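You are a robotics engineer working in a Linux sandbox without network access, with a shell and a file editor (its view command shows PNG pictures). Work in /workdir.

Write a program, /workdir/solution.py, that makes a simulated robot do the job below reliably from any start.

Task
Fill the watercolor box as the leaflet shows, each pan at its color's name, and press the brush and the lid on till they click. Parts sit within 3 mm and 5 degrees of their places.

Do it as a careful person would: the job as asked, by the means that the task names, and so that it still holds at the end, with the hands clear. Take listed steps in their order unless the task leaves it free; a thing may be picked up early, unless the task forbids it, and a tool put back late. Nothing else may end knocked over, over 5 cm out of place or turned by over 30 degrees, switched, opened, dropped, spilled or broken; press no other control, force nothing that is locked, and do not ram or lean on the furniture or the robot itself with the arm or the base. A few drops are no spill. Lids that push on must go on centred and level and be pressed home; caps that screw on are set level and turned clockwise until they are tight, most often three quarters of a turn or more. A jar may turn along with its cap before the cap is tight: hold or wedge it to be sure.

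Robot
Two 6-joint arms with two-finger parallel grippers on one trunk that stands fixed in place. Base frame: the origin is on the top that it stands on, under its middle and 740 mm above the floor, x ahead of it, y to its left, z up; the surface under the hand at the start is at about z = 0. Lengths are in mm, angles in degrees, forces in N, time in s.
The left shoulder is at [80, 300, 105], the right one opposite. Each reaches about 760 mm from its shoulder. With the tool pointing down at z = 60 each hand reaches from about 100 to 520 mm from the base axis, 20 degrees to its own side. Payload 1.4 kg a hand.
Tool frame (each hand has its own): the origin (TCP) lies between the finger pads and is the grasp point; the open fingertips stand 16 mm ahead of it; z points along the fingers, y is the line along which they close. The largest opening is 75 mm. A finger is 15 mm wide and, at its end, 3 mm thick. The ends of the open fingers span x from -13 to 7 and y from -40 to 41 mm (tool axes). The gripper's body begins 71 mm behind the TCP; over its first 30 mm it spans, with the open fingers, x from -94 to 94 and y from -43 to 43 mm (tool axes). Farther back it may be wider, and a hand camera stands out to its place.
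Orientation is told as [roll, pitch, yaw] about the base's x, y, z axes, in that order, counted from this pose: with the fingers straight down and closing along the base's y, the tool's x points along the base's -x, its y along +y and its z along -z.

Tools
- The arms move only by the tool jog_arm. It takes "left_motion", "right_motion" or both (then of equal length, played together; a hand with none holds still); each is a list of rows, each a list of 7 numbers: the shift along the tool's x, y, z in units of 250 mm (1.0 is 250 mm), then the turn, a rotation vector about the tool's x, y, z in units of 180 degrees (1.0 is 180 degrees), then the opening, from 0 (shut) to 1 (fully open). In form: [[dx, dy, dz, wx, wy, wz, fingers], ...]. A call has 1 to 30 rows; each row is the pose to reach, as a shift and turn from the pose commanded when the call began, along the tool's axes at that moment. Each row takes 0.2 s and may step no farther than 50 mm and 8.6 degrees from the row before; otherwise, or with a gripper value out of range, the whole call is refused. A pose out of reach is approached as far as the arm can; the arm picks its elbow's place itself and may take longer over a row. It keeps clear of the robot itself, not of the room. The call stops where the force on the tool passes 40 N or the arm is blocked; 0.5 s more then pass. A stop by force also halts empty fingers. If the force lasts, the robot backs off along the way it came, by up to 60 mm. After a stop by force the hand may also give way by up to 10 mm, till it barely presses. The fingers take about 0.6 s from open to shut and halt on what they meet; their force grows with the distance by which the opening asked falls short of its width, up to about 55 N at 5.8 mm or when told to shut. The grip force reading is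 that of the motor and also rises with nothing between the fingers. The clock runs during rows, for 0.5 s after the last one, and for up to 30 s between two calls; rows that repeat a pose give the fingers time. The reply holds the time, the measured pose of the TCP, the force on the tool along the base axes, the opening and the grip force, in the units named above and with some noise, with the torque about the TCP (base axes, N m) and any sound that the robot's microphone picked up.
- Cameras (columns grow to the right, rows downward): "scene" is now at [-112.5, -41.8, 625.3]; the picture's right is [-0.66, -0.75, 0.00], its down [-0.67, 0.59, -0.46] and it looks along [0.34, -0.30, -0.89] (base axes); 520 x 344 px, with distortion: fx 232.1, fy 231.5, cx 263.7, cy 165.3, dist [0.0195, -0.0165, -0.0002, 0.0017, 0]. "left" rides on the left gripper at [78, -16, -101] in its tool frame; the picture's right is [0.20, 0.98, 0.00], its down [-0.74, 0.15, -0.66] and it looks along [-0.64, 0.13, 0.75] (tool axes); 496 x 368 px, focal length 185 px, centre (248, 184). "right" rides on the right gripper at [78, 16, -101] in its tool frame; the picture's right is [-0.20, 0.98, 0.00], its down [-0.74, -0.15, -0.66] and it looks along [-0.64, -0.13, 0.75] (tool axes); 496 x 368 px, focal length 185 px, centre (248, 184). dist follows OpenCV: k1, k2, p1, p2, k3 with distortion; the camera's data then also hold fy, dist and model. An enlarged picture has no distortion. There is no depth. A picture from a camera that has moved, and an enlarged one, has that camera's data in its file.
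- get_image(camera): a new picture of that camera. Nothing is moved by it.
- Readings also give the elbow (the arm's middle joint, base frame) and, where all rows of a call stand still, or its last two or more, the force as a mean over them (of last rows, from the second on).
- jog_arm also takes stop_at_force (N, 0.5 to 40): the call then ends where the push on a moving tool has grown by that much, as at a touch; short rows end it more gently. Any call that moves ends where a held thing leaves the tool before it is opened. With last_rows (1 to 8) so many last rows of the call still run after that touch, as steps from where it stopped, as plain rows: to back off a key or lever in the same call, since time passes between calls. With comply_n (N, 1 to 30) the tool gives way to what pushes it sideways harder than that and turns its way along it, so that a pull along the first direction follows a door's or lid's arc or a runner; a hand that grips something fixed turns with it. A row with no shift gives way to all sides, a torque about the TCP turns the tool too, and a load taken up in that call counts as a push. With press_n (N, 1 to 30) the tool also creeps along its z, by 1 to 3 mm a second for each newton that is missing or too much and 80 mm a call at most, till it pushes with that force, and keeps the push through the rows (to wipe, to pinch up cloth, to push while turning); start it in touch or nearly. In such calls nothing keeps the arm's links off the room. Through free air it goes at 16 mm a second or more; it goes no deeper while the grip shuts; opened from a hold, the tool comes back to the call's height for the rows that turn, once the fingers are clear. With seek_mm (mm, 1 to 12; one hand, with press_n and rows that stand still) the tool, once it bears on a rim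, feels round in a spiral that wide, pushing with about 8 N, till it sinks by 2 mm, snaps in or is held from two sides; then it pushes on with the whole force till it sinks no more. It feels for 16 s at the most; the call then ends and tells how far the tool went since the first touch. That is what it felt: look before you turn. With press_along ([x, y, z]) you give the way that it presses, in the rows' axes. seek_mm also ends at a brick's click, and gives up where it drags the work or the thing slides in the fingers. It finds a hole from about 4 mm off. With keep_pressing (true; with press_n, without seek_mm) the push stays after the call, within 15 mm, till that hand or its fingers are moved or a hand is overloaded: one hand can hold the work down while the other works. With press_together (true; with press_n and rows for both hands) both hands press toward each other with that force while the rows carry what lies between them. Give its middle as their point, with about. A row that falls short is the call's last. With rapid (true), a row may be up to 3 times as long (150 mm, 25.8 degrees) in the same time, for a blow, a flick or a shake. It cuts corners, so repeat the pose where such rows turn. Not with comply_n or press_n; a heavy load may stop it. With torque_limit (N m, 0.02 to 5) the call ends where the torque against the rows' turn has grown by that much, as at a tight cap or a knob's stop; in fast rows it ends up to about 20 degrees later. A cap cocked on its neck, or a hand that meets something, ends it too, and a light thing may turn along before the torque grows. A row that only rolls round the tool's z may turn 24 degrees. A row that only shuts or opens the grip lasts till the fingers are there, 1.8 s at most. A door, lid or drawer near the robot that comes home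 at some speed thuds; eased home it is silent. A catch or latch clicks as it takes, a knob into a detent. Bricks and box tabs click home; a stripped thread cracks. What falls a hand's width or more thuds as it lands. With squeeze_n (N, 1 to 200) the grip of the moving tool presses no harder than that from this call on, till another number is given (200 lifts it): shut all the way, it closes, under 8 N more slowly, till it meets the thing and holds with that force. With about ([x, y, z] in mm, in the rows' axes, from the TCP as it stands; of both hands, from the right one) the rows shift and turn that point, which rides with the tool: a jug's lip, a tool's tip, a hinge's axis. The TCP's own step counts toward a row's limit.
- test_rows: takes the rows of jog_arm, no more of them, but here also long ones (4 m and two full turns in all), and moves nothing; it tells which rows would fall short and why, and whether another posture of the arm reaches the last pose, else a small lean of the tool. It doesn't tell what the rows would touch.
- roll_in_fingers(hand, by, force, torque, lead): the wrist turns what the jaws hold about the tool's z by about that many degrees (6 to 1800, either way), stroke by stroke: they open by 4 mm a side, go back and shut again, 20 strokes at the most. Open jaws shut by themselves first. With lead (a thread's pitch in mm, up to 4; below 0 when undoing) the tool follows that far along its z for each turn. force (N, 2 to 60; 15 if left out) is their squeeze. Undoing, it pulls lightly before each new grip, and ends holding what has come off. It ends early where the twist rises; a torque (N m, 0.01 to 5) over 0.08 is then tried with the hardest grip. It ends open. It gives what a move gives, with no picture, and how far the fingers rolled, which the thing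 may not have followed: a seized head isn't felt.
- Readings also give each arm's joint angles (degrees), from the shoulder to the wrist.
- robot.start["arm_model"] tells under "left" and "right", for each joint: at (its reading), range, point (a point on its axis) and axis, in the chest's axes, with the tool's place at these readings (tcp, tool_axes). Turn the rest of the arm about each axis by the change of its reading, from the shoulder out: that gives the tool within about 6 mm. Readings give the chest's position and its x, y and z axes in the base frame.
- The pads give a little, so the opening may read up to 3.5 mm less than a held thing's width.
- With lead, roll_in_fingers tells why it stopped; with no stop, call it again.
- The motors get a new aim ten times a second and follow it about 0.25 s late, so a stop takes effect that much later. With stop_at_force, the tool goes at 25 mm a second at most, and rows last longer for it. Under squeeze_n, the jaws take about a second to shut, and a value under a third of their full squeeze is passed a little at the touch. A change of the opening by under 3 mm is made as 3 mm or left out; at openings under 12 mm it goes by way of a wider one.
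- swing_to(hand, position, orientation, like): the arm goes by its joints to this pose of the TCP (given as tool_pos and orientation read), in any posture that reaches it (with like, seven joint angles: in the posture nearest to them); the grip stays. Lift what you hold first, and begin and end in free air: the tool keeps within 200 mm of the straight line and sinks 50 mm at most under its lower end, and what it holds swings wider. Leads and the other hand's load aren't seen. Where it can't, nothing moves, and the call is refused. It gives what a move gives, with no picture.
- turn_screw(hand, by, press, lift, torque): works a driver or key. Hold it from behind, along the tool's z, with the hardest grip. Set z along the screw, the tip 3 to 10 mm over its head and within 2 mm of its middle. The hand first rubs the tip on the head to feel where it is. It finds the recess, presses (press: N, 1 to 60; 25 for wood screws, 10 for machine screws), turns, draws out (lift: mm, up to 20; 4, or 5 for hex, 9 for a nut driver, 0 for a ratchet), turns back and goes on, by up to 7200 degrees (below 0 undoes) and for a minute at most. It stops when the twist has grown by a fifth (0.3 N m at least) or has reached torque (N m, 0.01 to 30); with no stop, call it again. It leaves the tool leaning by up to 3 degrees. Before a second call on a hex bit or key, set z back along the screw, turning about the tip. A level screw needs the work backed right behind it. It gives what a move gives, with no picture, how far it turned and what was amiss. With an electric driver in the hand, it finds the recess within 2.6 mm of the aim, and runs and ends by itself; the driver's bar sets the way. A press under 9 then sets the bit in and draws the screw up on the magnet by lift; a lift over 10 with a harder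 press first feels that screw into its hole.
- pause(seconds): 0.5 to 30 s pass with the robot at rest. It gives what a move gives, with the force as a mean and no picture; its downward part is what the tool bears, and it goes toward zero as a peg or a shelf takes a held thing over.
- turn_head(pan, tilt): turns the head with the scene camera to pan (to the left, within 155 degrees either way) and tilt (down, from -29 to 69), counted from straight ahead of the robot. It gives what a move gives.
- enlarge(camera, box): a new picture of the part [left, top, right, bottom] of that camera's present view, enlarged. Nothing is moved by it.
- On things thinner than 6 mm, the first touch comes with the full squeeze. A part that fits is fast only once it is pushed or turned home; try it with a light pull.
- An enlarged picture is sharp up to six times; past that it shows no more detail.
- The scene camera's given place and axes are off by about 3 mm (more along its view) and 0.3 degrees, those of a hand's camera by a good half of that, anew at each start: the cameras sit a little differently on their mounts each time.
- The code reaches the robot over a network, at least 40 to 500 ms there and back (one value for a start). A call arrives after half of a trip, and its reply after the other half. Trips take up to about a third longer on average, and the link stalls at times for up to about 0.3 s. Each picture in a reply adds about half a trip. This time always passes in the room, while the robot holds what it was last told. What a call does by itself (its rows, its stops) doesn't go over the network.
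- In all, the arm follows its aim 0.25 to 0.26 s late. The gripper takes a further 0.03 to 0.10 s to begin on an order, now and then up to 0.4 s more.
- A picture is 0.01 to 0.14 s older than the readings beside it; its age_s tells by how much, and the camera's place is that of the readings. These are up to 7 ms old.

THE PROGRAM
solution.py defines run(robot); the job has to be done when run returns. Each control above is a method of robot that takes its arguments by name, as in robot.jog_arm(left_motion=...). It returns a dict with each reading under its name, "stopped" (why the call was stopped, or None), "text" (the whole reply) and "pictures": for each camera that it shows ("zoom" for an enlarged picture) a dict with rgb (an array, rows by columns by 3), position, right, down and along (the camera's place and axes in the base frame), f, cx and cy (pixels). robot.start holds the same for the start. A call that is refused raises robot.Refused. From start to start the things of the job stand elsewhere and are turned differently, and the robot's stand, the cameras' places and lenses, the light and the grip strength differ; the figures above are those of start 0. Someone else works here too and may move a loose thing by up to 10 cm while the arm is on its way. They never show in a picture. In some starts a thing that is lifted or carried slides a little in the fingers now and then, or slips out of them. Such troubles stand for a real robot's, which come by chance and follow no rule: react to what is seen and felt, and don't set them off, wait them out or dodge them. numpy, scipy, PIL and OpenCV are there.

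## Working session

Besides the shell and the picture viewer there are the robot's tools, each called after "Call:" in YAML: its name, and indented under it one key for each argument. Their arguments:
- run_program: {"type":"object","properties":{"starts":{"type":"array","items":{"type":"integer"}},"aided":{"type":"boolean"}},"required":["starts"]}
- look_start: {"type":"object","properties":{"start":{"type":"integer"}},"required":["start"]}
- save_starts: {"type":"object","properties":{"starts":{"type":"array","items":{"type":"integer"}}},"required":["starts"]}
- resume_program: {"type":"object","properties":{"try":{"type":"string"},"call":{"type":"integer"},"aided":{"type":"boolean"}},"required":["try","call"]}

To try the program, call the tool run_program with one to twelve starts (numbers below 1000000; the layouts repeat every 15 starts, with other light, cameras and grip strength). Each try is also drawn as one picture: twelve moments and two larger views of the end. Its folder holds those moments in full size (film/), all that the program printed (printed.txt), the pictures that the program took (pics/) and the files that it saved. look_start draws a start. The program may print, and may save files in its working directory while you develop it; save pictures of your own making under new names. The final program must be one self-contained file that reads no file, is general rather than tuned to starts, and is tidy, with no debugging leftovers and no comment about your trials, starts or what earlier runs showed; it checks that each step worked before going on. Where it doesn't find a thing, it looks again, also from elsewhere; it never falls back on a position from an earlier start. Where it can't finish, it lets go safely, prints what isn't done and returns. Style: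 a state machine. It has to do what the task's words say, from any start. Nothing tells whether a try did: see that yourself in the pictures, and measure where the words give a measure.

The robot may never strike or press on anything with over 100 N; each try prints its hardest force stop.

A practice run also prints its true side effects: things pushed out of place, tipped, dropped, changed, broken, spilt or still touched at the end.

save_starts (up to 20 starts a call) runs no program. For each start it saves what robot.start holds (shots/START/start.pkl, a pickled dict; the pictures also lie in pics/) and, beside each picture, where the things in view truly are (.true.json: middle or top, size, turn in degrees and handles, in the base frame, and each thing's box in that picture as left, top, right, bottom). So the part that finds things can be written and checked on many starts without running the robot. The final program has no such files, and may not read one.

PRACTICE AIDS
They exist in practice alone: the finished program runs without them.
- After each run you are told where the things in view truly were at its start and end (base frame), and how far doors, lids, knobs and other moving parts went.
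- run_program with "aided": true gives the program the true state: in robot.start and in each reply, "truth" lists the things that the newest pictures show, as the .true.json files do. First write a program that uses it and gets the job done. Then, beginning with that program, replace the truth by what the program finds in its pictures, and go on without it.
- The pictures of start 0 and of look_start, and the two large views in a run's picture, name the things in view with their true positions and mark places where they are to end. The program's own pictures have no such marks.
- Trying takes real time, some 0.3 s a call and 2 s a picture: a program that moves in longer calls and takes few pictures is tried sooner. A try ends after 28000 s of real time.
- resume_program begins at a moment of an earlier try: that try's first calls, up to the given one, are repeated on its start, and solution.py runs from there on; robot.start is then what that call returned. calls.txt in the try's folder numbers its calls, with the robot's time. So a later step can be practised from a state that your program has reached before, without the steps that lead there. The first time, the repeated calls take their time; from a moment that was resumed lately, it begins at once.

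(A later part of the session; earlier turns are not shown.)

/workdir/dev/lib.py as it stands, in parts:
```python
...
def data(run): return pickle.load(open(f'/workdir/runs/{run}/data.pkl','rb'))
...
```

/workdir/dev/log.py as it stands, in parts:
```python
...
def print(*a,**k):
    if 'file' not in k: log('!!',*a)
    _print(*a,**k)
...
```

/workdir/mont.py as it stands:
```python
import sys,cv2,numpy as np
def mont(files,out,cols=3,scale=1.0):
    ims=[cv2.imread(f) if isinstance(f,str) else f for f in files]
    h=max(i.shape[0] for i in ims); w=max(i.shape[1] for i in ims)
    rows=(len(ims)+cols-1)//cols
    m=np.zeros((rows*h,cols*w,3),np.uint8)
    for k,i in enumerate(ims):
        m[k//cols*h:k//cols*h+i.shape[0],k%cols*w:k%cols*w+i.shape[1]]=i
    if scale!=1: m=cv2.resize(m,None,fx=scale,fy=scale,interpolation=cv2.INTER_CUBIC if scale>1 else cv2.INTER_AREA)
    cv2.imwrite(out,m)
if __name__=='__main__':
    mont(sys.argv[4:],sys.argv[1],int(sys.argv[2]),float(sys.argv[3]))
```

Call:
run_program:
  starts: [2,4,6,7,10,11,5,12]
  aided: true

```text
start 2: the program ran to its end; ended at 545 s after 463 calls; force stops 0; side effects: none; picture: runs/025_start2/film.png
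truly, at the start (base frame, mm): watercolor tray middle [485.0, -132.0, 14.0], turned -109.0 degrees; yellow paint pan middle [235.0, -24.0, 7.0], turned -7.0 degrees; orange paint pan middle [328.0, -46.0, 7.0], turned 171.0 degrees; red paint pan middle [123.0, -8.0, 7.0], turned -13.0 degrees; pink paint pan middle [208.0, 88.0, 7.0], turned 2.0 degrees; purple paint pan middle [89.0, -90.0, 7.0], turned -86.0 degrees; blue paint pan middle [436.0, 77.0, 7.0], turned -9.0 degrees; teal paint pan middle [338.0, 113.0, 7.0], turned -14.0 degrees; green paint pan middle [338.0, 41.0, 7.0], turned -179.0 degrees; brown paint pan middle [282.0, -152.0, 7.0], turned -16.0 degrees; black paint pan middle [183.0, -22.0, 7.0], turned -10.0 degrees; amber vial middle [199.0, 209.0, 15.0], turned -163.0 degrees; steel water cup middle [435.0, 134.0, 14.0], turned 83.0 degrees; square mixing dish middle [250.0, 278.0, 9.0], turned 98.0 degrees; travel brush middle [566.0, 114.0, 17.0], turned 23.0 degrees; clear lid middle [796.0, -121.0, 30.0], turned 50.0 degrees
truly, at the end (base frame, mm): watercolor tray middle [417.0, -99.0, 14.0], turned -90.0 degrees; yellow paint pan middle [559.0, 168.0, 7.0], turned 91.0 degrees; orange paint pan middle [496.0, 100.0, 7.0], turned -81.0 degrees; red paint pan middle [448.0, -55.0, 15.0], turned 90.0 degrees; pink paint pan middle [448.0, -91.0, 21.0], turned -91.0 degrees; purple paint pan middle [448.0, -114.0, 15.0], turned -90.0 degrees; blue paint pan middle [533.0, 146.0, 7.0], turned 36.0 degrees; teal paint pan middle [391.0, 11.0, 20.0], turned -34.0 degrees; green paint pan middle [384.0, -55.0, 21.0], turned 98.0 degrees; brown paint pan middle [382.0, -81.0, 21.0], turned -79.0 degrees; black paint pan middle [386.0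, -113.0, 15.0], turned -90.0 degrees; amber vial middle [451.0, -152.0, 23.0], turned 141.0 degrees; steel water cup middle [447.0, -199.0, 22.0], turned 52.0 degrees; square mixing dish middle [387.0, -195.0, 17.0], turned 0.0 degrees; travel brush middle [203.0, 300.0, 5.0], turned -1.0 degrees; clear lid middle [796.0, -121.0, 30.0], turned 50.0 degrees
brush: the tray does not show
Not done: brush, lid
real 1143 sim 545

start 4: the program ran to its end; ended at 742 s after 528 calls; force stops 0; side effects: none; picture: runs/025_start4/film.png
truly, at the start (base frame, mm): watercolor tray middle [503.0, -43.0, 14.0], turned 3.0 degrees; yellow paint pan middle [261.0, 21.0, 7.0], turned 17.0 degrees; orange paint pan middle [255.0, -67.0, 7.0], turned -18.0 degrees; red paint pan middle [92.0, 121.0, 7.0], turned -107.0 degrees; pink paint pan middle [166.0, 50.0, 7.0], turned 99.0 degrees; purple paint pan middle [213.0, -175.0, 7.0], turned 117.0 degrees; blue paint pan middle [377.0, 112.0, 7.0], turned -41.0 degrees; teal paint pan middle [298.0, 92.0, 7.0], turned 89.0 degrees; green paint pan middle [321.0, -53.0, 7.0], turned -34.0 degrees; brown paint pan middle [334.0, -215.0, 7.0], turned -112.0 degrees; black paint pan middle [316.0, 41.0, 7.0], turned -18.0 degrees; amber vial middle [285.0, 137.0, 15.0], turned 15.0 degrees; steel water cup middle [420.0, -163.0, 14.0], turned -75.0 degrees; square mixing dish middle [105.0, -48.0, 9.0], turned 77.0 degrees; travel brush middle [605.0, 118.0, 17.0], turned -29.0 degrees; clear lid middle [785.0, -20.0, 30.0], turned 83.0 degrees
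truly, at the end (base frame, mm): watercolor tray middle [243.0, -2.0, 14.0], turned 3.0 degrees; yellow paint pan middle [139.0, 24.0, 15.0], turned 3.0 degrees; orange paint pan middle [168.0, 25.0, 15.0], turned 3.0 degrees; red paint pan middle [197.0, 27.0, 15.0], turned -177.0 degrees; pink paint pan middle [226.0, 28.0, 15.0], turned 3.0 degrees; purple paint pan middle [255.0, 30.0, 15.0], turned 3.0 degrees; blue paint pan middle [142.0, -38.0, 15.0], turned 3.0 degrees; teal paint pan middle [171.0, -37.0, 15.0], turned 3.0 degrees; green paint pan middle [200.0, -35.0, 15.0], turned 3.0 degrees; brown paint pan middle [230.0, -33.0, 15.0], turned -177.0 degrees; black paint pan middle [258.0, -32.0, 15.0], turned 3.0 degrees; amber vial middle [294.0, 36.0, 23.0], turned -180.0 degrees; steel water cup middle [340.0, 34.0, 22.0], turned 153.0 degrees; square mixing dish middle [340.0, -27.0, 17.0], turned 93.0 degrees; travel brush middle [207.0, -4.0, 23.0], turned 3.0 degrees; clear lid middle [243.0, -2.0, 38.0], turned 3.0 degrees
The box is filled and closed.
real 1355 sim 742

start 6: the program ran to its end; ended at 612 s after 503 calls; force stops 0; side effects: none; picture: runs/025_start6/film.png
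truly, at the start (base frame, mm): watercolor tray middle [508.0, -145.0, 14.0], turned 74.0 degrees; yellow paint pan middle [254.0, 7.0, 7.0], turned -137.0 degrees; orange paint pan middle [243.0, -83.0, 7.0], turned -20.0 degrees; red paint pan middle [167.0, 90.0, 7.0], turned 95.0 degrees; pink paint pan middle [92.0, 24.0, 7.0], turned 81.0 degrees; purple paint pan middle [242.0, -137.0, 7.0], turned 76.0 degrees; blue paint pan middle [343.0, 133.0, 7.0], turned -59.0 degrees; teal paint pan middle [340.0, 66.0, 7.0], turned -6.0 degrees; green paint pan middle [346.0, -34.0, 7.0], turned -20.0 degrees; brown paint pan middle [317.0, -138.0, 7.0], turned -63.0 degrees; black paint pan middle [193.0, 17.0, 7.0], turned 10.0 degrees; amber vial middle [182.0, -144.0, 15.0], turned -66.0 degrees; steel water cup middle [409.0, 110.0, 14.0], turned -33.0 degrees; square mixing dish middle [239.0, 149.0, 9.0], turned 10.0 degrees; travel brush middle [534.0, 63.0, 17.0], turned 1.0 degrees; clear lid middle [785.0, -134.0, 30.0], turned -142.0 degrees
truly, at the end (base frame, mm): watercolor tray middle [263.0, -18.0, 14.0], turned 116.0 degrees; yellow paint pan middle [281.0, -123.0, 15.0], turned -64.0 degrees; orange paint pan middle [268.0, -98.0, 15.0], turned -64.0 degrees; red paint pan middle [255.0, -71.0, 15.0], turned 116.0 degrees; pink paint pan middle [242.0, -45.0, 15.0], turned 117.0 degrees; purple paint pan middle [229.0, -19.0, 15.0], turned 117.0 degrees; blue paint pan middle [336.0, -96.0, 15.0], turned 115.0 degrees; teal paint pan middle [323.0, -70.0, 15.0], turned -64.0 degrees; green paint pan middle [310.0, -44.0, 15.0], turned 116.0 degrees; brown paint pan middle [297.0, -18.0, 15.0], turned -64.0 degrees; black paint pan middle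 [284.0, 8.0, 15.0], turned 116.0 degrees; amber vial middle [208.0, 13.0, 23.0], turned 22.0 degrees; steel water cup middle [191.0, 57.0, 22.0], turned -8.0 degrees; square mixing dish middle [248.0, 81.0, 17.0], turned -64.0 degrees; travel brush middle [278.0, -50.0, 22.0], turned 117.0 degrees; clear lid middle [263.0, -18.0, 38.0], turned -64.0 degrees
tray: it is not where it was
The box is filled and closed.
real 1230 sim 612

start 7: the program ran to its end; ended at 765 s after 492 calls; force stops 0; side effects: none; picture: runs/025_start7/film.png
truly, at the start (base frame, mm): watercolor tray middle [523.0, -121.0, 14.0], turned 143.0 degrees; yellow paint pan middle [376.0, 64.0, 7.0], turned 63.0 degrees; orange paint pan middle [234.0, -151.0, 7.0], turned -157.0 degrees; red paint pan middle [167.0, 48.0, 7.0], turned -19.0 degrees; pink paint pan middle [103.0, -20.0, 7.0], turned -11.0 degrees; purple paint pan middle [179.0, -262.0, 7.0], turned -75.0 degrees; blue paint pan middle [347.0, 121.0, 7.0], turned 167.0 degrees; teal paint pan middle [219.0, 57.0, 7.0], turned -28.0 degrees; green paint pan middle [313.0, 46.0, 7.0], turned -6.0 degrees; brown paint pan middle [341.0, -29.0, 7.0], turned 95.0 degrees; black paint pan middle [208.0, -20.0, 7.0], turned -34.0 degrees; amber vial middle [273.0, -14.0, 15.0], turned -178.0 degrees; steel water cup middle [464.0, 87.0, 14.0], turned 91.0 degrees; square mixing dish middle [267.0, 239.0, 9.0], turned -10.0 degrees; travel brush middle [576.0, 102.0, 17.0], turned -30.0 degrees; clear lid middle [776.0, 21.0, 30.0], turned 86.0 degrees
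truly, at the end (base frame, mm): watercolor tray middle [237.0, -22.0, 14.0], turned 143.0 degrees; yellow paint pan middle [299.0, -109.0, 15.0], turned -37.0 degrees; orange paint pan middle [276.0, -91.0, 15.0], turned 143.0 degrees; red paint pan middle [253.0, -73.0, 15.0], turned -38.0 degrees; pink paint pan middle [230.0, -56.0, 15.0], turned -37.0 degrees; purple paint pan middle [207.0, -38.0, 15.0], turned 143.0 degrees; blue paint pan middle [337.0, -60.0, 15.0], turned 143.0 degrees; teal paint pan middle [314.0, -42.0, 15.0], turned -37.0 degrees; green paint pan middle [291.0, -24.0, 15.0], turned -37.0 degrees; brown paint pan middle [268.0, -7.0, 15.0], turned 143.0 degrees; black paint pan middle [245.0, 11.0, 15.0], turned 143.0 degrees; amber vial middle [174.0, -18.0, 23.0], turned 145.0 degrees; steel water cup middle [139.0, 13.0, 22.0], turned 68.0 degrees; square mixing dish middle [179.0, 61.0, 17.0], turned -37.0 degrees; travel brush middle [266.0, -44.0, 23.0], turned 142.0 degrees; clear lid middle [800.0, 136.0, 30.0], turned 73.0 degrees
lid: no hand gets at it
lid: no hand gets at it
lid: no hand gets at it
lid: no hand gets at it
lid: no hand gets at it
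lid: no hand gets at it
lid: no hand gets at it
lid: no hand gets at it
Not done: lid
real 1306 sim 765

start 10: the program ran to its end; ended at 1305 s after 840 calls; force stops 0; side effects: none; picture: runs/025_start10/film.png
truly, at the start (base frame, mm): watercolor tray middle [457.0, -87.0, 14.0], turned -108.0 degrees; yellow paint pan middle [191.0, -163.0, 7.0], turned -118.0 degrees; orange paint pan middle [185.0, -268.0, 7.0], turned 166.0 degrees; red paint pan middle [67.0, 121.0, 7.0], turned 161.0 degrees; pink paint pan middle [79.0, -27.0, 7.0], turned -107.0 degrees; purple paint pan middle [53.0, -152.0, 7.0], turned -33.0 degrees; blue paint pan middle [301.0, 85.0, 7.0], turned -42.0 degrees; teal paint pan middle [243.0, 144.0, 7.0], turned 31.0 degrees; green paint pan middle [207.0, -6.0, 7.0], turned -3.0 degrees; brown paint pan middle [279.0, -102.0, 7.0], turned -76.0 degrees; black paint pan middle [122.0, 114.0, 7.0], turned -152.0 degrees; amber vial middle [358.0, 113.0, 15.0], turned -35.0 degrees; steel water cup middle [271.0, -18.0, 14.0], turned -121.0 degrees; square mixing dish middle [197.0, 232.0, 9.0], turned 154.0 degrees; clear lid middle [752.0, 42.0, 30.0], turned 7.0 degrees; leaflet middle [588.0, 252.0, 143.0], turned 10.0 degrees
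truly, at the end (base frame, mm): watercolor tray middle [399.0, -165.0, 14.0], turned -109.0 degrees; yellow paint pan middle [462.0, -79.0, 15.0], turned -109.0 degrees; orange paint pan middle [452.0, -107.0, 15.0], turned 71.0 degrees; red paint pan middle [443.0, -134.0, 15.0], turned -109.0 degrees; pink paint pan middle [433.0, -162.0, 15.0], turned 71.0 degrees; purple paint pan middle [424.0, -189.0, 15.0], turned -109.0 degrees; blue paint pan middle [403.0, -59.0, 15.0], turned -109.0 degrees; teal paint pan middle [394.0, -86.0, 15.0], turned -109.0 degrees; green paint pan middle [384.0, -114.0, 15.0], turned 71.0 degrees; brown paint pan middle [375.0, -142.0, 15.0], turned -109.0 degrees; black paint pan middle [365.0, -169.0, 15.0], turned -109.0 degrees; amber vial middle [415.0, -227.0, 23.0], turned -39.0 degrees; steel water cup middle [396.0, -269.0, 22.0], turned 39.0 degrees; square mixing dish middle [192.0, 234.0, 22.0], turned -17.0 degrees; travel brush middle [495.0, 129.0, 17.0], turned 5.0 degrees; clear lid middle [752.0, 42.0, 30.0], turned 7.0 degrees
dish: the fingers do not hold it
dish: it, or the tray, is nowhere to be seen
dish: it, or the tray, is nowhere to be seen
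dish: it, or the tray, is nowhere to be seen
brush: it, or the tray, is nowhere to be seen
brush: it, or the tray, is nowhere to be seen
brush: it, or the tray, is nowhere to be seen
Not done: dish, brush, lid
real 2079 sim 1304

start 11: the program ran to its end; ended at 428 s after 425 calls; force stops 2, the hardest at 43 N; side effects: none; picture: runs/025_start11/film.png
truly, at the start (base frame, mm): watercolor tray middle [256.0, -292.0, 14.0], turned -86.0 degrees; yellow paint pan middle [227.0, -57.0, 7.0], turned 153.0 degrees; orange paint pan middle [82.0, -42.0, 7.0], turned 38.0 degrees; red paint pan middle [400.0, 115.0, 7.0], turned -55.0 degrees; pink paint pan middle [256.0, 31.0, 7.0], turned 140.0 degrees; purple paint pan middle [129.0, 75.0, 7.0], turned 88.0 degrees; blue paint pan middle [439.0, -167.0, 7.0], turned -82.0 degrees; teal paint pan middle [377.0, -110.0, 7.0], turned -92.0 degrees; green paint pan middle [315.0, -97.0, 7.0], turned 73.0 degrees; brown paint pan middle [87.0, -144.0, 7.0], turned 121.0 degrees; black paint pan middle [491.0, -84.0, 7.0], turned -80.0 degrees; amber vial middle [173.0, -460.0, 15.0], turned 103.0 degrees; steel water cup middle [390.0, -296.0, 14.0], turned -65.0 degrees; square mixing dish middle [434.0, -13.0, 9.0], turned 170.0 degrees; travel brush middle [399.0, -409.0, 17.0], turned -62.0 degrees; clear lid middle [161.0, -663.0, 30.0], turned -24.0 degrees
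truly, at the end (base frame, mm): watercolor tray middle [256.0, -292.0, 14.0], turned -86.0 degrees; yellow paint pan middle [280.0, -188.0, 15.0], turned 94.0 degrees; orange paint pan middle [282.0, -217.0, 15.0], turned 94.0 degrees; red paint pan middle [284.0, -245.0, 15.0], turned -86.0 degrees; pink paint pan middle [286.0, -275.0, 15.0], turned 94.0 degrees; purple paint pan middle [288.0, -304.0, 15.0], turned -86.0 degrees; blue paint pan middle [217.0, -192.0, 15.0], turned -85.0 degrees; teal paint pan middle [220.0, -222.0, 15.0], turned -85.0 degrees; green paint pan middle [222.0, -251.0, 15.0], turned -86.0 degrees; brown paint pan middle [224.0, -279.0, 15.0], turned 95.0 degrees; black paint pan middle [227.0, -308.0, 15.0], turned 95.0 degrees; amber vial middle [295.0, -343.0, 23.0], turned 139.0 degrees; steel water cup middle [294.0, -388.0, 22.0], turned -74.0 degrees; square mixing dish middle [234.0, -389.0, 17.0], turned -176.0 degrees; travel brush middle [254.0, -257.0, 22.0], turned -86.0 degrees; clear lid middle [256.0, -292.0, 38.0], turned -86.0 degrees
The box is filled and closed.
real 942 sim 428

start 5: the program ran to its end; ended at 549 s after 481 calls; force stops 0; side effects: none; picture: runs/025_start5/film.png
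truly, at the start (base frame, mm): watercolor tray middle [211.0, 64.0, 14.0], turned -158.0 degrees; yellow paint pan middle [339.0, 223.0, 7.0], turned -7.0 degrees; orange paint pan middle [218.0, 371.0, 7.0], turned 156.0 degrees; red paint pan middle [308.0, 387.0, 7.0], turned 105.0 degrees; pink paint pan middle [261.0, 457.0, 7.0], turned 29.0 degrees; blue paint pan middle [316.0, 323.0, 7.0], turned -86.0 degrees; teal paint pan middle [423.0, 301.0, 7.0], turned 67.0 degrees; green paint pan middle [270.0, 261.0, 7.0], turned -51.0 degrees; brown paint pan middle [127.0, 225.0, 7.0], turned -71.0 degrees; black paint pan middle [413.0, 368.0, 7.0], turned -86.0 degrees; amber vial middle [468.0, 375.0, 15.0], turned 102.0 degrees; steel water cup middle [377.0, 487.0, 14.0], turned 119.0 degrees; square mixing dish middle [437.0, 168.0, 9.0], turned -157.0 degrees; travel brush middle [449.0, 35.0, 17.0], turned -92.0 degrees; clear lid middle [255.0, -251.0, 30.0], turned 86.0 degrees; wine can middle [510.0, -475.0, 48.0], turned 90.0 degrees
truly, at the end (base frame, mm): watercolor tray middle [211.0, 64.0, 14.0], turned -158.0 degrees; yellow paint pan middle [317.0, 73.0, 15.0], turned -158.0 degrees; orange paint pan middle [290.0, 63.0, 15.0], turned 22.0 degrees; red paint pan middle [264.0, 51.0, 15.0], turned 22.0 degrees; pink paint pan middle [236.0, 40.0, 15.0], turned -158.0 degrees; blue paint pan middle [293.0, 131.0, 15.0], turned 22.0 degrees; teal paint pan middle [267.0, 120.0, 15.0], turned 22.0 degrees; green paint pan middle [240.0, 109.0, 15.0], turned 22.0 degrees; brown paint pan middle [213.0, 98.0, 15.0], turned -157.0 degrees; black paint pan middle [186.0, 87.0, 15.0], turned 22.0 degrees; amber vial middle [175.0, 11.0,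 23.0], turned 35.0 degrees; steel water cup middle [131.0, -3.0, 22.0], turned 158.0 degrees; square mixing dish middle [110.0, 56.0, 17.0], turned -158.0 degrees; travel brush middle [244.0, 77.0, 23.0], turned -158.0 degrees; clear lid middle [255.0, -251.0, 30.0], turned 86.0 degrees; wine can middle [510.0, -475.0, 48.0], turned 90.0 degrees
purple: the fingers did not get down beside it
purple: the fingers did not get down beside it
purple: the fingers did not get down beside it
purple: the fingers did not get down beside it
purple: the fingers did not get down beside it
purple: the fingers did not get down beside it
purple: the fingers did not get down beside it
purple: the fingers did not get down beside it
Not done: purple, lid
real 1068 sim 549

start 12: the program ran to its end; ended at 634 s after 476 calls; force stops 0; side effects: none; picture: runs/025_start12/film.png
truly, at the start (base frame, mm): watercolor tray middle [274.0, -252.0, 14.0], turned -93.0 degrees; yellow paint pan middle [249.0, 75.0, 7.0], turned -119.0 degrees; orange paint pan middle [89.0, 44.0, 7.0], turned 13.0 degrees; red paint pan middle [344.0, 92.0, 7.0], turned -77.0 degrees; pink paint pan middle [210.0, 210.0, 7.0], turned 99.0 degrees; purple paint pan middle [196.0, 117.0, 7.0], turned -15.0 degrees; blue paint pan middle [443.0, -91.0, 7.0], turned -7.0 degrees; teal paint pan middle [282.0, -71.0, 7.0], turned -155.0 degrees; green paint pan middle [369.0, -58.0, 7.0], turned -48.0 degrees; brown paint pan middle [152.0, 8.0, 7.0], turned 172.0 degrees; black paint pan middle [301.0, 10.0, 7.0], turned 116.0 degrees; amber vial middle [456.0, -342.0, 15.0], turned -127.0 degrees; steel water cup middle [411.0, -183.0, 14.0], turned 24.0 degrees; square mixing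 dish middle [443.0, 195.0, 9.0], turned -9.0 degrees; travel brush middle [388.0, -330.0, 17.0], turned -90.0 degrees; clear lid middle [261.0, -568.0, 30.0], turned 177.0 degrees
truly, at the end (base frame, mm): watercolor tray middle [276.0, -249.0, 14.0], turned -93.0 degrees; yellow paint pan middle [313.0, -149.0, 15.0], turned -93.0 degrees; orange paint pan middle [311.0, -178.0, 15.0], turned -93.0 degrees; red paint pan middle [310.0, -207.0, 15.0], turned -93.0 degrees; pink paint pan middle [308.0, -236.0, 15.0], turned -93.0 degrees; purple paint pan middle [306.0, -265.0, 15.0], turned 87.0 degrees; blue paint pan middle [250.0, -146.0, 15.0], turned 87.0 degrees; teal paint pan middle [249.0, -175.0, 15.0], turned 87.0 degrees; green paint pan middle [247.0, -203.0, 15.0], turned -93.0 degrees; brown paint pan middle [246.0, -233.0, 15.0], turned 87.0 degrees; black paint pan middle [245.0, -262.0, 15.0], turned -93.0 degrees; amber vial middle [308.0, -304.0, 23.0], turned -22.0 degrees; steel water cup middle [301.0, -349.0, 22.0], turned -9.0 degrees; square mixing dish middle [241.0, -343.0, 17.0], turned -3.0 degrees; travel brush middle [278.0, -213.0, 23.0], turned -93.0 degrees; clear lid middle [276.0, -249.0, 38.0], turned -93.0 degrees
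brown: it is not where it was
The box is filled and closed.
real 1200 sim 634
```

```bash
cd /workdir/runs; grep -n -A60 -m1 "PREPARE brush" 025_start2/log.txt | cut -c1-200
```

```text
410: 372   432 PREPARE brush right
411- 372   432   plan left cost 12.3 w 10 lean 35 tip [ 0.   0.  -1.8] spot None
412- 373   437   go right True [ -3. -40.  90.  84.  -2.  -2.]
413- 375   443   go left True [-59.  38.  67.  30.  -0.  -0.]
414- 376   443   tray 0.56/0.98/13 [-0.1 -0.4 -0.   0.1 -0.   0.1]
415- 377   446   go left True [-52.  49.  43.  52.   2. -66.]
416- 378   446   tray 0.76/0.73/4 [ 0.4 -0.5 -0.  -0.2 -0.1  0. ]
417- 379   451   go left True [-68.  50.  41.  54.  -5.  60.]
418- 380   451   tray 0.68/0.62/13 [ 0.6 -0.4  0.2 -0.2 -0.2 -0.1]
419- 380   451   taught left 3 3.3 [17.2 -0.   3.6  0.  -1.2  0.2  1.3  0.1  3.7  1.4  1.1  0.1 -0.   0.3 -0.6]
420- 380   451 CHOOSE brush left
421- 380   451 PREPARE brush left
422- 380   451   plan left cost 7.7 w 10 lean 30 tip [ 0.   0.  -2.2] spot None
423- 380   451 REACH brush left
424- 381   458   go left True [-23.  30.  83.  30. -12. -47.]
425- 382   458   see True 0.81/1.00/8 (565,109,17.0|23) (569,111,17.1|23) true [566.0, 114.0, 17.0] yaw 23.0 tilt 0 z [12.0, 22.0]
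426- 382   458 GRASP brush left
427- 386   463   load True 0.98/0.50/1 [-0.6  0.2  1.5 -0.   0.7  0. ] w 8.5
428- 387   464 CARRY brush left
429- 388   469   go left True [-55.  53.  43.  49.  16.  52.]
430- 389   469   tray 0.71/0.71/1 [ 0.5 -0.  -0.1 -0.1  0.   0.2]
431- 390   469   load True 0.89/0.48/1 [-0.3  0.5  2.   0.   0.1  0.2] w 8.5
432- 390   469   offset [-11.3  -1.4  37.1   0.1  -0.8   0.4] F [4.0, -4.5, 2.3] [-11.1  -2.2  38. ]
433- 391   470 CLIP brush left
434- 393   471   tray 0.72/0.72/1 [ 1.3 -1.2 -0.3 -0.2  0.   0.1]
435- 394   471   load True 0.92/0.48/1 [-0.4  0.5  2.   0.   0.   0.2] w 8.5
436- 394   471   offset [-1.   1.6 12.9  0.2 -0.1  0. ] F [5.9, -6.0, 1.1] [-0.7  1.5 13. ]
437- 396   473   tray 0.69/0.72/1 [ 1.7 -1.6 -0.8 -0.2  0.1 -0. ]
438- 396   473   offset [-0.9  1.8 15.9  0.   0.   0.1] F [-2.4, 3.8, -1.7] [-0.7  1.5 16. ]
439- 398   474   tray 0.72/0.74/1 [ 1.1 -0.7  0.2 -0.2 -0.   0.1]
440- 398   474   offset [-0.4 -1.3 10.6 -0.3  0.3  0.2] F [5.2, -7.5, 0.6] [ 0.3 -1.3 11. ]
441- 400   475   tray 0.69/0.72/1 [ 0.6 -0.8 -0.6 -0.2  0.1  0.1]
442- 400   475   offset [ 1.   0.7 16.3  0.3 -0.1 -0.1] F [-3.6, 4.6, -1.4] [ 0.9 -0.  17. ]
443- 402   481    heard: snap
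444- 404   482   tray 0.64/0.76/13 [-4.6 -4.4  4.   0.   0.9  0.7]
445- 405   482   load True 0.75/0.49/4 [-0.3  0.2  1.7 -0.   0.8  0.2] w 8.5
446- 405   482   offset [ 0.8  0.3  0.4 -1.7  1.   0. ] F [-5.4, 8.0, -10.7] [0.9 0.6 4. ]
447- 410   490   tray 0.57/0.89/26 None
448- 410   490 !! brush: the tray does not show
449- 410   490 RECOVER brush left
450- 410   490 REROUTE brush left
451- 412   496    heard: pop, thud
452- 413   498   go left True [ 20. -45. 101.  78.  19.  12.]
453- 422   498   search tray:?
454- 423   504   go left True [ 60. -40.  89.  85.   0.  -0.]
455- 424   507   go right True [-58. -40.  90.  84.   2.   2.]
456- 433   507   search tray:?
457- 434   514   go left True [  1. -40.  90.  84.   1.   0.]
458- 435   516   go right True [ -3. -40.  90.  84.  -3.  -3.]
459- 446   522   search tray:?
460- 457   530   search tray:?
461- 457   530 FINISH brush left
462- 463   545   go left True [ -2. -40.  90.  84.  -1.  -1.]
463- 463   545 !! Not done: brush, lid
```

View /workdir/runs/025_start2/film.png

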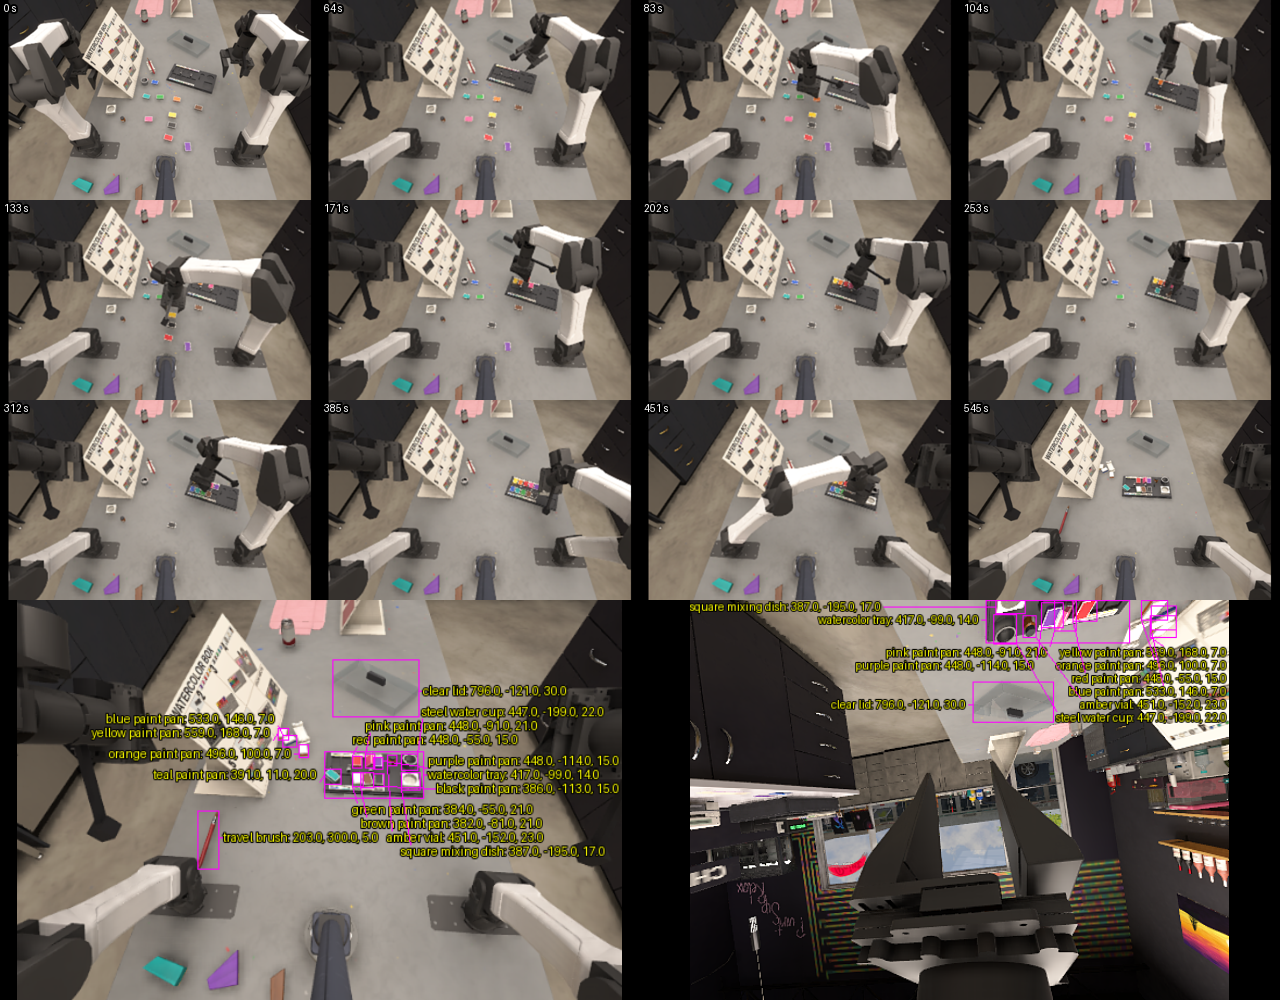

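```bash
cd /workdir/runs; grep -n -A42 -m1 "PREPARE purple" 025_start5/log.txt | cut -c1-200; echo; grep -n -B14 -A22 -m1 "!! dish" 025_start10/log.txt | cut -c1-200; head -12 025_start10/log.txt | cut -c1-200
```

```text
156: 174   217 PREPARE purple left
157- 174   217   plan left cost 4.9 w 36 lean 10 tip [5.  0.  8.3] spot None
158- 174   217 REACH purple left
159- 175   223   go left True [ 41. -21. 137.  69.  -5.  30.]
160- 176   223   see True 1.00/1.00/2 (106,388,0.0|10) (105,383,-0.0|10) true [109.0, 385.0, 7.0] yaw -170.0 tilt 0 z [0.0, 14.0]
161- 176   223 GRASP purple left
162- 178   225 !! purple: the fingers did not get down beside it
163- 178   225 RECOVER purple left
164- 179   227 CHOOSE purple left
165- 179   227 PREPARE purple left
166- 179   227   plan left cost 15.0 w 36 lean 25 tip [0.  0.  9.6] spot None
167- 179   227 REACH purple left
168- 180   231   go left True [ 34.  -7. 134.  72. -10.  21.]
169- 181   231   see True 1.00/1.00/2 (105,383,-0.0|10) (105,383,0.6|10) true [109.0, 385.0, 7.0] yaw -170.0 tilt 0 z [0.0, 14.0]
170- 181   231 GRASP purple left
171- 183   233 !! purple: the fingers did not get down beside it
172- 183   233 RECOVER purple left
173- 184   235 CHOOSE purple left
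174- 184   235 PREPARE purple left
175- 184   235   plan left cost 21.9 w 36 lean 10 tip [0.  0.  8.3] spot None
176- 184   235 REACH purple left
177- 185   238   go left True [ 42. -23. 138.  70.  -5.  30.]
178- 186   238   see True 1.00/1.00/2 (105,383,0.6|10) (105,383,-0.2|10) true [109.0, 385.0, 7.0] yaw -170.0 tilt 0 z [0.0, 14.0]
179- 186   238 GRASP purple left
180- 188   241 !! purple: the fingers did not get down beside it
181- 188   241 RECOVER purple left
182- 189   242 CHOOSE purple left
183- 189   242 PREPARE purple left
184- 189   242   plan left cost 30.1 w 36 lean 30 tip [-5.  0. 10.] spot None
185- 189   242 REACH purple left
186- 190   246   go left True [ 34.  -1. 133.  73. -11.  19.]
187- 191   246   see True 1.00/1.00/2 (105,383,-0.2|10) (105,383,0.6|10) true [109.0, 385.0, 7.0] yaw -170.0 tilt 0 z [0.0, 14.0]
188- 191   246 GRASP purple left
189- 193   248 !! purple: the fingers did not get down beside it
190- 193   248 RECOVER purple left
191- 194   250 CHOOSE purple left
192- 194   250 PREPARE purple left
193- 194   250   plan left cost 35.4 w 36 lean 10 tip [5.  0.  8.3] spot None
194- 194   250 REACH purple left
195- 195   253   go left True [ 41. -23. 138.  70.  -6.  30.]
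196- 196   253   see True 1.00/1.00/2 (105,383,0.6|10) (105,383,-0.3|10) true [109.0, 385.0, 7.0] yaw -170.0 tilt 0 z [0.0, 14.0]
197- 196   253 GRASP purple left
198- 198   256 !! purple: the fingers did not get down beside it

370- 385   523   tray 0.78/0.44/1 [ 0.1  1.1 -0.2 -0.4 -0.   0.1]
371- 386   523   load True 0.84/0.74/1 [ 0.8 -0.1  1.5 -0.1 -0.9 -0. ] w 18.7
372- 386   523   offset [ 0.3  0.8  0.2  0.9 -0.9  0.1] F [1.5, -0.4, 2.0] [ 0.4  0.3 -0.2]
373- 386   523 RELEASE vial right
374- 388   527 CHECK vial right
375- 389   527   tray 0.91/0.50/1 [ 1.2  1.5  0.2 -0.4 -0.2 -0.1]
376- 390   527   seated 0.80 [-0.2  0.2  0.6  0.2 -0.2  0. ] [ 0.4  0.3 -0.2] true [415.0, -227.0, 23.0] yaw -39.0 tilt 0 z [8.0, 38.0]
377- 390   527 CHOOSE vial right
378- 390   527 PREPARE dish right
379- 390   527   plan right cost 5.5 w 44 lean 25 tip [ 0.   0.  10.3] spot None
380- 390   527 REACH dish right
381- 391   533   go right True [73. 48. 49. 60.  6. 12.]
382- 392   533   see True 0.98/0.97/2 (193,229,0.0|64) (194,231,-0.1|64) true [197.0, 232.0, 9.0] yaw 154.0 tilt 0 z [0.0, 18.0]
383- 392   533 GRASP dish right
384: 395   539 !! dish: the fingers do not hold it
385- 395   539 RECOVER dish right
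386- 397   542 CHOOSE dish right
387- 397   542 FIND dish right
388- 399   549   go right True [ -3. -40.  90.  83.  -2.  -2.]
389- 408   549   search dish:? brus:?
390- 409   560   go left True [ 59. -40.  90.  84.  -1.  -1.]
391- 410   563   go right True [-58. -40.  90.  85.   1.   1.]
392- 419   563   search dish:? brus:?
393- 420   574   go left True [  1. -40.  90.  84.   1.   1.]
394- 421   577   go right True [ -2. -40.  90.  84.  -1.  -1.]
395- 422   579   go left True [-25. -31. 117.  79.   1.   2.]
396- 423   579   search dish:? brus:?
397- 424   584   go left True [-81.  29.  74.  33.   1.   1.]
398- 425   584   search dish:? brus:?
399- 427   592   go left True [ -5. -40.  91.  83.  -4.  -3.]
400- 429   599   go right True [82. 25. 78. 31.  1. -3.]
401- 430   599   search dish:? brus:?
402- 433   611   go right True [-76. -34. 119.  81.   5.   2.]
403- 434   611   search dish:? brus:?
404- 435   615   go right True [ -0. -40.  91.  84.  -0.  -0.]
405- 436   618   go left True [ 78. -37. 118.  84.  -1.  -2.]
406- 437   618   search dish:? brus:?
   0     0 SURVEY  
   9     0   leaflet (607,141,22.7|10)
   9     0   search tray:6 oran:5 pink:4 yell:5 red:3 purp:4 teal:5 brow:5 blue:6 gree:5 blac:5 vial:6 dish:5 cup:6 brus:? lid:10
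  10     0   tips left 0.97/1.00/1 [-2.5  1.3  0.1]
  11    28   go left True [  1. -40.  91.  84.   1.   1.]
  12    28   tips right 0.97/1.00/1 [ 0.5  0.9 -0. ]
  13    31   go right True [ -1. -40.  90.  84.  -1.  -1.]
  22    31   leaflet (607,141,22.7|10)
  22    31   search tray:6 oran:5 pink:4 yell:5 red:3 purp:4 teal:5 brow:5 blue:6 gree:5 blac:5 vial:6 dish:5 cup:5 brus:? lid:10
  31    31   search brus:?
  32    63   go left True [ 58. -39.  89.  85.  -2.  -2.]
  33    66   go right True [-60. -40.  90.  84.   0.   0.]
```

```bash
cd /workdir/runs; grep -n -A70 -m1 "PREPARE lid" 025_start7/log.txt | grep -v -E "CHOOSE|RECOVER" | cut -c1-220; echo;  grep -n -B12 -A12 -m1 "!! tray" 025_start6/log.txt | cut -c1-200; grep -n -B6 -A3 STOP 025_start11/log.txt | cut -c1-200
```

```text
437: 400   560 PREPARE lid right
438- 400   560   plan right cost 23.7 w 14 lean 0 tip [42.5  0.  17. ] spot (220,0,0.0|146)
439- 400   560 REACH tray right
440- 401   563   go right True [14. 21. 86. 75.  1. 49.]
441- 402   563   tray 0.80/0.59/1 [-0.4 -0.1  0.3 -0.2  0.1  0. ]
442- 402   563   see True - (407,-212,0.0|146) (407,-212,0.0|146) true [404.0, -211.0, 14.0] yaw 146.0 tilt 0 z [0.0, 28.0]
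443- 402   563 GRASP tray right
444- 405   569 DRAW_IN tray right
445- 410   582   tray 0.81/0.43/1 [-2.3  1.2  0.8  0.1  0.3 -2.6]
446- 410   582   see True - (238,-21,0.0|146) (239,-23,0.0|143) true [237.0, -22.0, 14.0] yaw 143.0 tilt 0 z [0.0, 28.0]
448- 410   582 PREPARE lid right
449- 410   582 DRAG lid right
450- 411   586   go right True [  0. -39.  90.  84.   0.   0.]
451- 412   590   go left True [-61.  18.  84.  63.  -0.   0.]
452- 413   590   tray 0.85/0.75/4 [ 0.2  0.1 -0.   0.   0.   0. ]
453- 414   594   go left True [-52.  26.  72.  78.   1. -62.]
454- 415   594   tray 0.99/0.89/4 [ 0.4  0.  -0.3  0.1  0.   0.1]
455- 416   600   go left True [-72.  27.  72.  78.   2.  57.]
456- 417   600   tray 0.99/0.97/4 [ 0.6  0.8  0.1 -0.  -0.1 -0.1]
457- 417   600   taught left 3 2.0 [10.7 -5.   0.9  0.3 -0.5  0.4  0.2  0.6  2.  -0.8  1.7 -0.   0.1  0.  -0. ]
458- 418   605   go left True [-22.  44.  56.  17.   1.  -2.]
459- 419   605   see True 0.80/1.00/2 (773,21,0.0|87) (796,22,-0.0|87) true [776.0, 21.0, 30.0] yaw 86.0 tilt 0 z [0.0, 60.0]
460- 419   605   stroke plan_to_swing [-47.2  48.    0. ] right c-1.7 at [-130.5   25.5   20. ] lean 62 q [11. 70. 47.  3. -3. 90.] true [776.0, 21.0, 30.0] yaw 86.0 tilt 0 z [0.0, 60.0]
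461- 420   611   go left True [ -0. -40.  90.  84.  -0.   0.]
462- 422   617   go right True [10. 66. 49.  5. -4. 89.]
464- 425   627 FIND lid right
465- 426   632   go right True [ -3. -40.  90.  84.  -2.  -2.]
466- 435   632   search lid:3
467- 435   632 PREPARE lid right
468- 435   632 DRAG lid right
469- 436   645   go left True [-18.  41.  61.  16.   1.  -2.]
470- 437   645   see False 0.56/1.00/2 (777,62,0.0|84) (777,62,0.0|84) true [780.0, 62.0, 30.0] yaw 83.0 tilt 0 z [0.0, 60.0]
471- 438   645   see True 0.81/1.00/4 (777,62,0.0|84) (802,62,-0.2|83) true [780.0, 62.0, 30.0] yaw 83.0 tilt 0 z [0.0, 60.0]
472- 438   645   stroke plan_to_swing [-44.4  50.5   0. ] right c-1.0 at [-130.5   45.5   20. ] lean 62 q [15. 67. 53.  1. -3. 90.] true [780.0, 62.0, 30.0] yaw 83.0 tilt 0 z [0.0, 60.0]
473- 439   655   go left True [ -0. -41.  92.  83.   0.   1.]
474- 441   661   go right True [14. 63. 55.  3. -4. 89.]
476- 444   670 FIND lid right
477- 445   675   go right True [ -3. -40.  90.  83.  -2.  -2.]
478- 454   675   search lid:5
479- 454   675 PREPARE lid right
480- 454   675 DRAG lid right
481- 455   689   go left True [-15.  40.  63.  14.   1.  -2.]
482- 456   689   see False 0.56/1.00/2 (786,102,0.0|79) (786,102,0.0|79) true [790.0, 101.0, 30.0] yaw 79.0 tilt 0 z [0.0, 60.0]
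483- 457   689   see True 0.83/1.00/4 (786,102,0.0|79) (808,103,0.2|82) true [790.0, 101.0, 30.0] yaw 79.0 tilt 0 z [0.0, 60.0]
484- 457   689   stroke plan_to_swing [-42.8  51.9   0. ] right c0.0 at [-130.5   45.5   20. ] lean 62 q [ 22.  71.  45.   5. -13. -95.] true [790.0, 101.0, 30.0] yaw 79.0 tilt 0 z [0.0, 60.0]
485- 458   698   go left True [  3. -41.  91.  83.   3.   2.]
486- 460   705   go right True [ 22.  66.  49.   7. -13. -95.]
488- 463   714 FIND lid right
489- 465   720   go right True [ -5. -40.  90.  84.  -4.  -4.]
490- 474   720   search lid:5
491- 474   720 PREPARE lid right
492- 474   720 DRAG lid right
493- 475   735   go left True [-12.  41.  62.  15.   1.  -2.]
494- 476   735   see False 0.58/1.00/2 (795,136,0.0|73) (795,136,0.0|73) true [800.0, 136.0, 30.0] yaw 73.0 tilt 0 z [0.0, 60.0]
495- 477   735   see True 0.82/1.00/4 (795,136,0.0|73) (818,134,0.2|73) true [800.0, 136.0, 30.0] yaw 73.0 tilt 0 z [0.0, 60.0]
496- 477   735 !! lid: no hand gets at it
499- 477   735 PREPARE lid left
500- 477   735 DRAG lid left
501- 478   739   go left True [-13.  47.  52.  18.   1.  -2.]
502- 479   739   see True 0.81/1.00/2 (818,134,0.2|73) (819,134,0.4|73) true [800.0, 136.0, 30.0] yaw 73.0 tilt 0 z [0.0, 60.0]
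503- 479   739 !! lid: no hand gets at it
506- 479   739 PREPARE lid left
507- 479   739 DRAG lid left

450- 412   475   plan right cost 24.3 w 14 lean 0 tip [42.5  0.  17. ] spot (220,0,0.0|65)
451- 412   475 REACH tray right
452- 413   479   go right True [ 19.  37.  62.  79.  -0. -42.]
453- 414   479   tray 0.74/0.53/1 [ 0.2 -0.7 -0.1  0.3  0.1 -0.3]
454- 414   479   see True - (435,-231,0.0|65) (435,-231,0.0|65) true [440.0, -233.0, 14.0] yaw 65.0 tilt 0 z [0.0, 28.0]
455- 414   479 GRASP tray right
456- 416   484 DRAW_IN tray right
457- 418   493    heard: pop
458- 424   502   tray 0.15/0.28/26 None
459- 424   502   see False - (224,-10,0.0|63) (224,-10,0.0|63) true [264.0, -18.0, 14.0] yaw 117.0 tilt 0 z [0.0, 28.0]
460- 428   507   tray 0.17/0.28/26 None
461- 428   507   see False - (224,-10,0.0|63) (224,-10,0.0|63) true [264.0, -18.0, 14.0] yaw 117.0 tilt 0 z [0.0, 28.0]
462: 428   507 !! tray: it is not where it was
463- 428   507 RECOVER tray right
464- 428   507 CHOOSE tray right
465- 428   507 FIND lid right
466- 429   511   go right True [ -1. -40.  90.  84.  -1.  -0.]
467- 438   511   search tray:3
468- 438   511 PREPARE lid right
469- 438   511 DRAG lid right
470- 439   521   go right True [13. 37. 68. 13. -0.  4.]
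471- 440   521   see True 0.89/1.00/2 (778,-131,0.0|36) (773,-133,-0.0|35) true [785.0, -134.0, 30.0] yaw -142.0 tilt 0 z [0.0, 60.0]
472- 440   521   stroke plan_to_pull [-129.   -16.5    0. ] right c3.0 at [-80.   34.7  38. ] lean 40 q [ 8. 53. 58. 28. -4. 90.] true [785.0, -134.0, 30.0] yaw -142.0 tilt 0 z [0.0, 60.0]
473- 441   525   go right True [ 8. 52. 50. 36. -4. 90.]
474- 444   536 CHOOSE lid right
417- 382   383   load True 0.92/0.52/1 [ 0.5 -0.4  2.2 -0.   1.  -0.4] w 8.8
418- 382   383   offset [ 0.3 -1.1 14.6  0.1  0.7 -0.6] F [2.2, 0.2, 0.5] [-0.1 -0.5 15. ]
419- 384   384   tray 0.70/0.84/1 [-0.  -0.4  0.1 -0.4 -0.3  0. ]
420- 384   384   offset [ 0.7  0.  13.6  0.2  0.1 -0.4] F [-0.1, -0.6, -0.7] [ 0.9  0.4 15. ]
421- 386   385   tray 0.69/0.87/1 [-0.2 -0.3  0.4 -0.4 -0.2  0. ]
422- 386   385   offset [ 0.3  0.3 13.8  0.  -0.2 -0.1] F [-1.8, -0.7, -0.4] [ 0.   1.5 15. ]
423: 387   388    STOP stopped in row 12 (right hand): the force on the tool passed its limit at 40 N (the readings are from after th
424- 390   390   tray 0.70/0.86/1 [-0.1 -0.5  0.3 -0.3 -0.3 -0. ]
425- 391   390   load True 0.94/0.52/1 [ 0.5 -0.4  2.1 -0.   1.6 -0.3] w 8.8
426- 391   390   offset [ 1.4 -0.7 14.5 -0.   0.3  0.3] F [0.6, -0.7, -1.5] [ 0.9  0.4 16. ]
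427- 393   391   tray 0.70/0.87/1 [ 0.  -0.6  0.1 -0.4 -0.3 -0. ]
428- 393   391   offset [ 0.1  0.  14.6 -0.1  0.1 -0.2] F [-0.6, 0.3, 0.4] [-0.1  0.5 16. ]
429: 394   394    STOP stopped in row 13 (right hand): the force on the tool passed its limit at 43 N (the readings are from after th
430- 394   394    heard: snap
431- 394   394 RELEASE brush right
432- 395   395    heard: pop
```

```bash
cd /workdir/runs; for r in 022_start0 022_start1 022_start11 025_start{2,4,5,6,7,11,12}; do echo "== $r"; awk '/^ *[0-9]+ +[0-9]+ [A-Z_]+ /{st=$3" "$4} /heard|STOP/{print $1, st, $3,$4,$5,$6}' $r/log.txt | tr '\n' ';'; echo; done; sed -n 405,445p 025_start11/log.txt | cut -c1-200; cd ../dev; python3 - <<'E'
from lib import *
d=[d for d in data('025_start11') if d[1]=='scene'][-1]
print(d[4]['travel brush']); print(d[4]['watercolor tray']); print(d[4]['clear lid'])
E
```

```text
== 022_start0
357 CLIP brush heard: snap  ;391 CLOSE lid heard: snap  ;
== 022_start1
451 CLIP brush heard: snap  ;529 CLOSE lid heard: snap  ;
== 022_start11
410 CLIP brush heard: snap  ;445 CLOSE lid heard: snap  ;575 FINISH lid STOP stopped in row;576 FINISH lid heard: thud, thud ;
== 025_start2
402 CLIP brush heard: snap  ;412 REROUTE brush heard: pop, thud ;
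== 025_start4
450 CLIP brush heard: snap  ;524 CLOSE lid heard: snap  ;
== 025_start5
477 CLIP brush heard: snap  ;
== 025_start6
410 CLIP brush heard: snap  ;418 DRAW_IN tray heard: pop  ;500 CLOSE lid heard: snap  ;
== 025_start7
398 CLIP brush heard: snap  ;
== 025_start11
387 CLIP brush STOP stopped in row;394 CLIP brush STOP stopped in row;394 CLIP brush heard: snap  ;395 RELEASE brush heard: pop  ;422 CLOSE lid heard: snap  ;
== 025_start12
440 CLIP brush heard: snap  ;473 CLOSE lid heard: snap  ;
 368   369 REACH brush right
 369   373   go right True [-23.  28.  83.  70.  -0.  43.]
 370   373   see True 0.85/1.00/8 (398,-408,17.0|-62) (399,-407,16.9|-62) true [399.0, -409.0, 17.0] yaw -62.0 tilt 0 z [12.0, 22.0]
 370   373 GRASP brush right
 374   378   load True 0.97/0.53/1 [ 0.6 -0.2  2.1 -0.   0.9 -0.3] w 8.8
 375   379 CARRY brush right
 376   381   go right True [ -0. -15. 130.  65.   0.  88.]
 377   381   tray 0.69/0.87/1 [ 0.9 -0.4  0.4 -0.2 -0.3 -0.3]
 378   381   load True 0.85/0.52/1 [ 0.3 -0.2  2.1 -0.   0.5 -0.3] w 8.8
 378   381   offset [-0.7 -1.6 38.5  0.5  0.   0.6] F [2.8, 2.0, 1.1] [-1.1 -0.4 40. ]
 379   382 CLIP brush right
 381   383   tray 0.73/0.81/1 [ 0.6 -0.4  0.  -0.3 -0.2 -0.3]
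 382   383   load True 0.92/0.52/1 [ 0.5 -0.4  2.2 -0.   1.  -0.4] w 8.8
 382   383   offset [ 0.3 -1.1 14.6  0.1  0.7 -0.6] F [2.2, 0.2, 0.5] [-0.1 -0.5 15. ]
 384   384   tray 0.70/0.84/1 [-0.  -0.4  0.1 -0.4 -0.3  0. ]
 384   384   offset [ 0.7  0.  13.6  0.2  0.1 -0.4] F [-0.1, -0.6, -0.7] [ 0.9  0.4 15. ]
 386   385   tray 0.69/0.87/1 [-0.2 -0.3  0.4 -0.4 -0.2  0. ]
 386   385   offset [ 0.3  0.3 13.8  0.  -0.2 -0.1] F [-1.8, -0.7, -0.4] [ 0.   1.5 15. ]
 387   388    STOP stopped in row 12 (right hand): the force on the tool passed its limit at 40 N (the readings are from after th
 390   390   tray 0.70/0.86/1 [-0.1 -0.5  0.3 -0.3 -0.3 -0. ]
 391   390   load True 0.94/0.52/1 [ 0.5 -0.4  2.1 -0.   1.6 -0.3] w 8.8
 391   390   offset [ 1.4 -0.7 14.5 -0.   0.3  0.3] F [0.6, -0.7, -1.5] [ 0.9  0.4 16. ]
 393   391   tray 0.70/0.87/1 [ 0.  -0.6  0.1 -0.4 -0.3 -0. ]
 393   391   offset [ 0.1  0.  14.6 -0.1  0.1 -0.2] F [-0.6, 0.3, 0.4] [-0.1  0.5 16. ]
 394   394    STOP stopped in row 13 (right hand): the force on the tool passed its limit at 43 N (the readings are from after th
 394   394    heard: snap
 394   394 RELEASE brush right
 395   395    heard: pop
 396   397 CHOOSE brush right
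 396   397 PREPARE lid right
 396   397   plan right cost 1.3 w 14 lean 10 tip [ 0.  0. 45.] spot None
 396   397 REACH lid right
 397   401   go right True [-73.  22.  78.  74.  -7. -45.]
 398   401   see True 0.96/1.00/2 (160,-656,0.0|155) (163,-662,-0.3|156) true [161.0, -663.0, 30.0] yaw -24.0 tilt 0 z [0.0, 60.0]
 398   401 GRASP lid right
 402   405   load True 0.94/0.58/1 [ 0.3 -0.2 -0.5 -0.4 -1.3  0.6] w 13.5
 403   407 CARRY lid right
 404   412   go right True [ -2. -16. 116.  79.   8.  86.]
 405   412   tray 0.68/0.70/1 [ 0.6 -0.7  0.5  0.1 -0.2  0. ]
 406   412   load True 0.90/0.59/1 [ 0.7 -0.4 -0.6 -0.5 -1.7  0.6] w 13.5
 406   412   offset [-3.6 -0.1 58.6 -0.3 -0.3  0.5] F [2.0, 0.4, -0.5] [-5.   0.3 59.8]
{'name': 'travel brush', 'centre': [399.0, -409.0, 17.0], 'size': [150.0, 10.0, 10.0], 'yaw': -62.0, 'tilt': 0, 'foot_top_z': [12.0, 22.0]}
{'name': 'watercolor tray', 'centre': [256.0, -292.0, 14.0], 'size': [262.0, 142.0, 28.0], 'yaw': -86.0, 'tilt': 0, 'foot_top_z': [0.0, 28.0]}
{'name': 'clear lid', 'centre': [161.0, -663.0, 30.0], 'size': [261.0, 141.0, 60.0], 'yaw': -24.0, 'tilt': 0, 'foot_top_z': [0.0, 60.0]}
```

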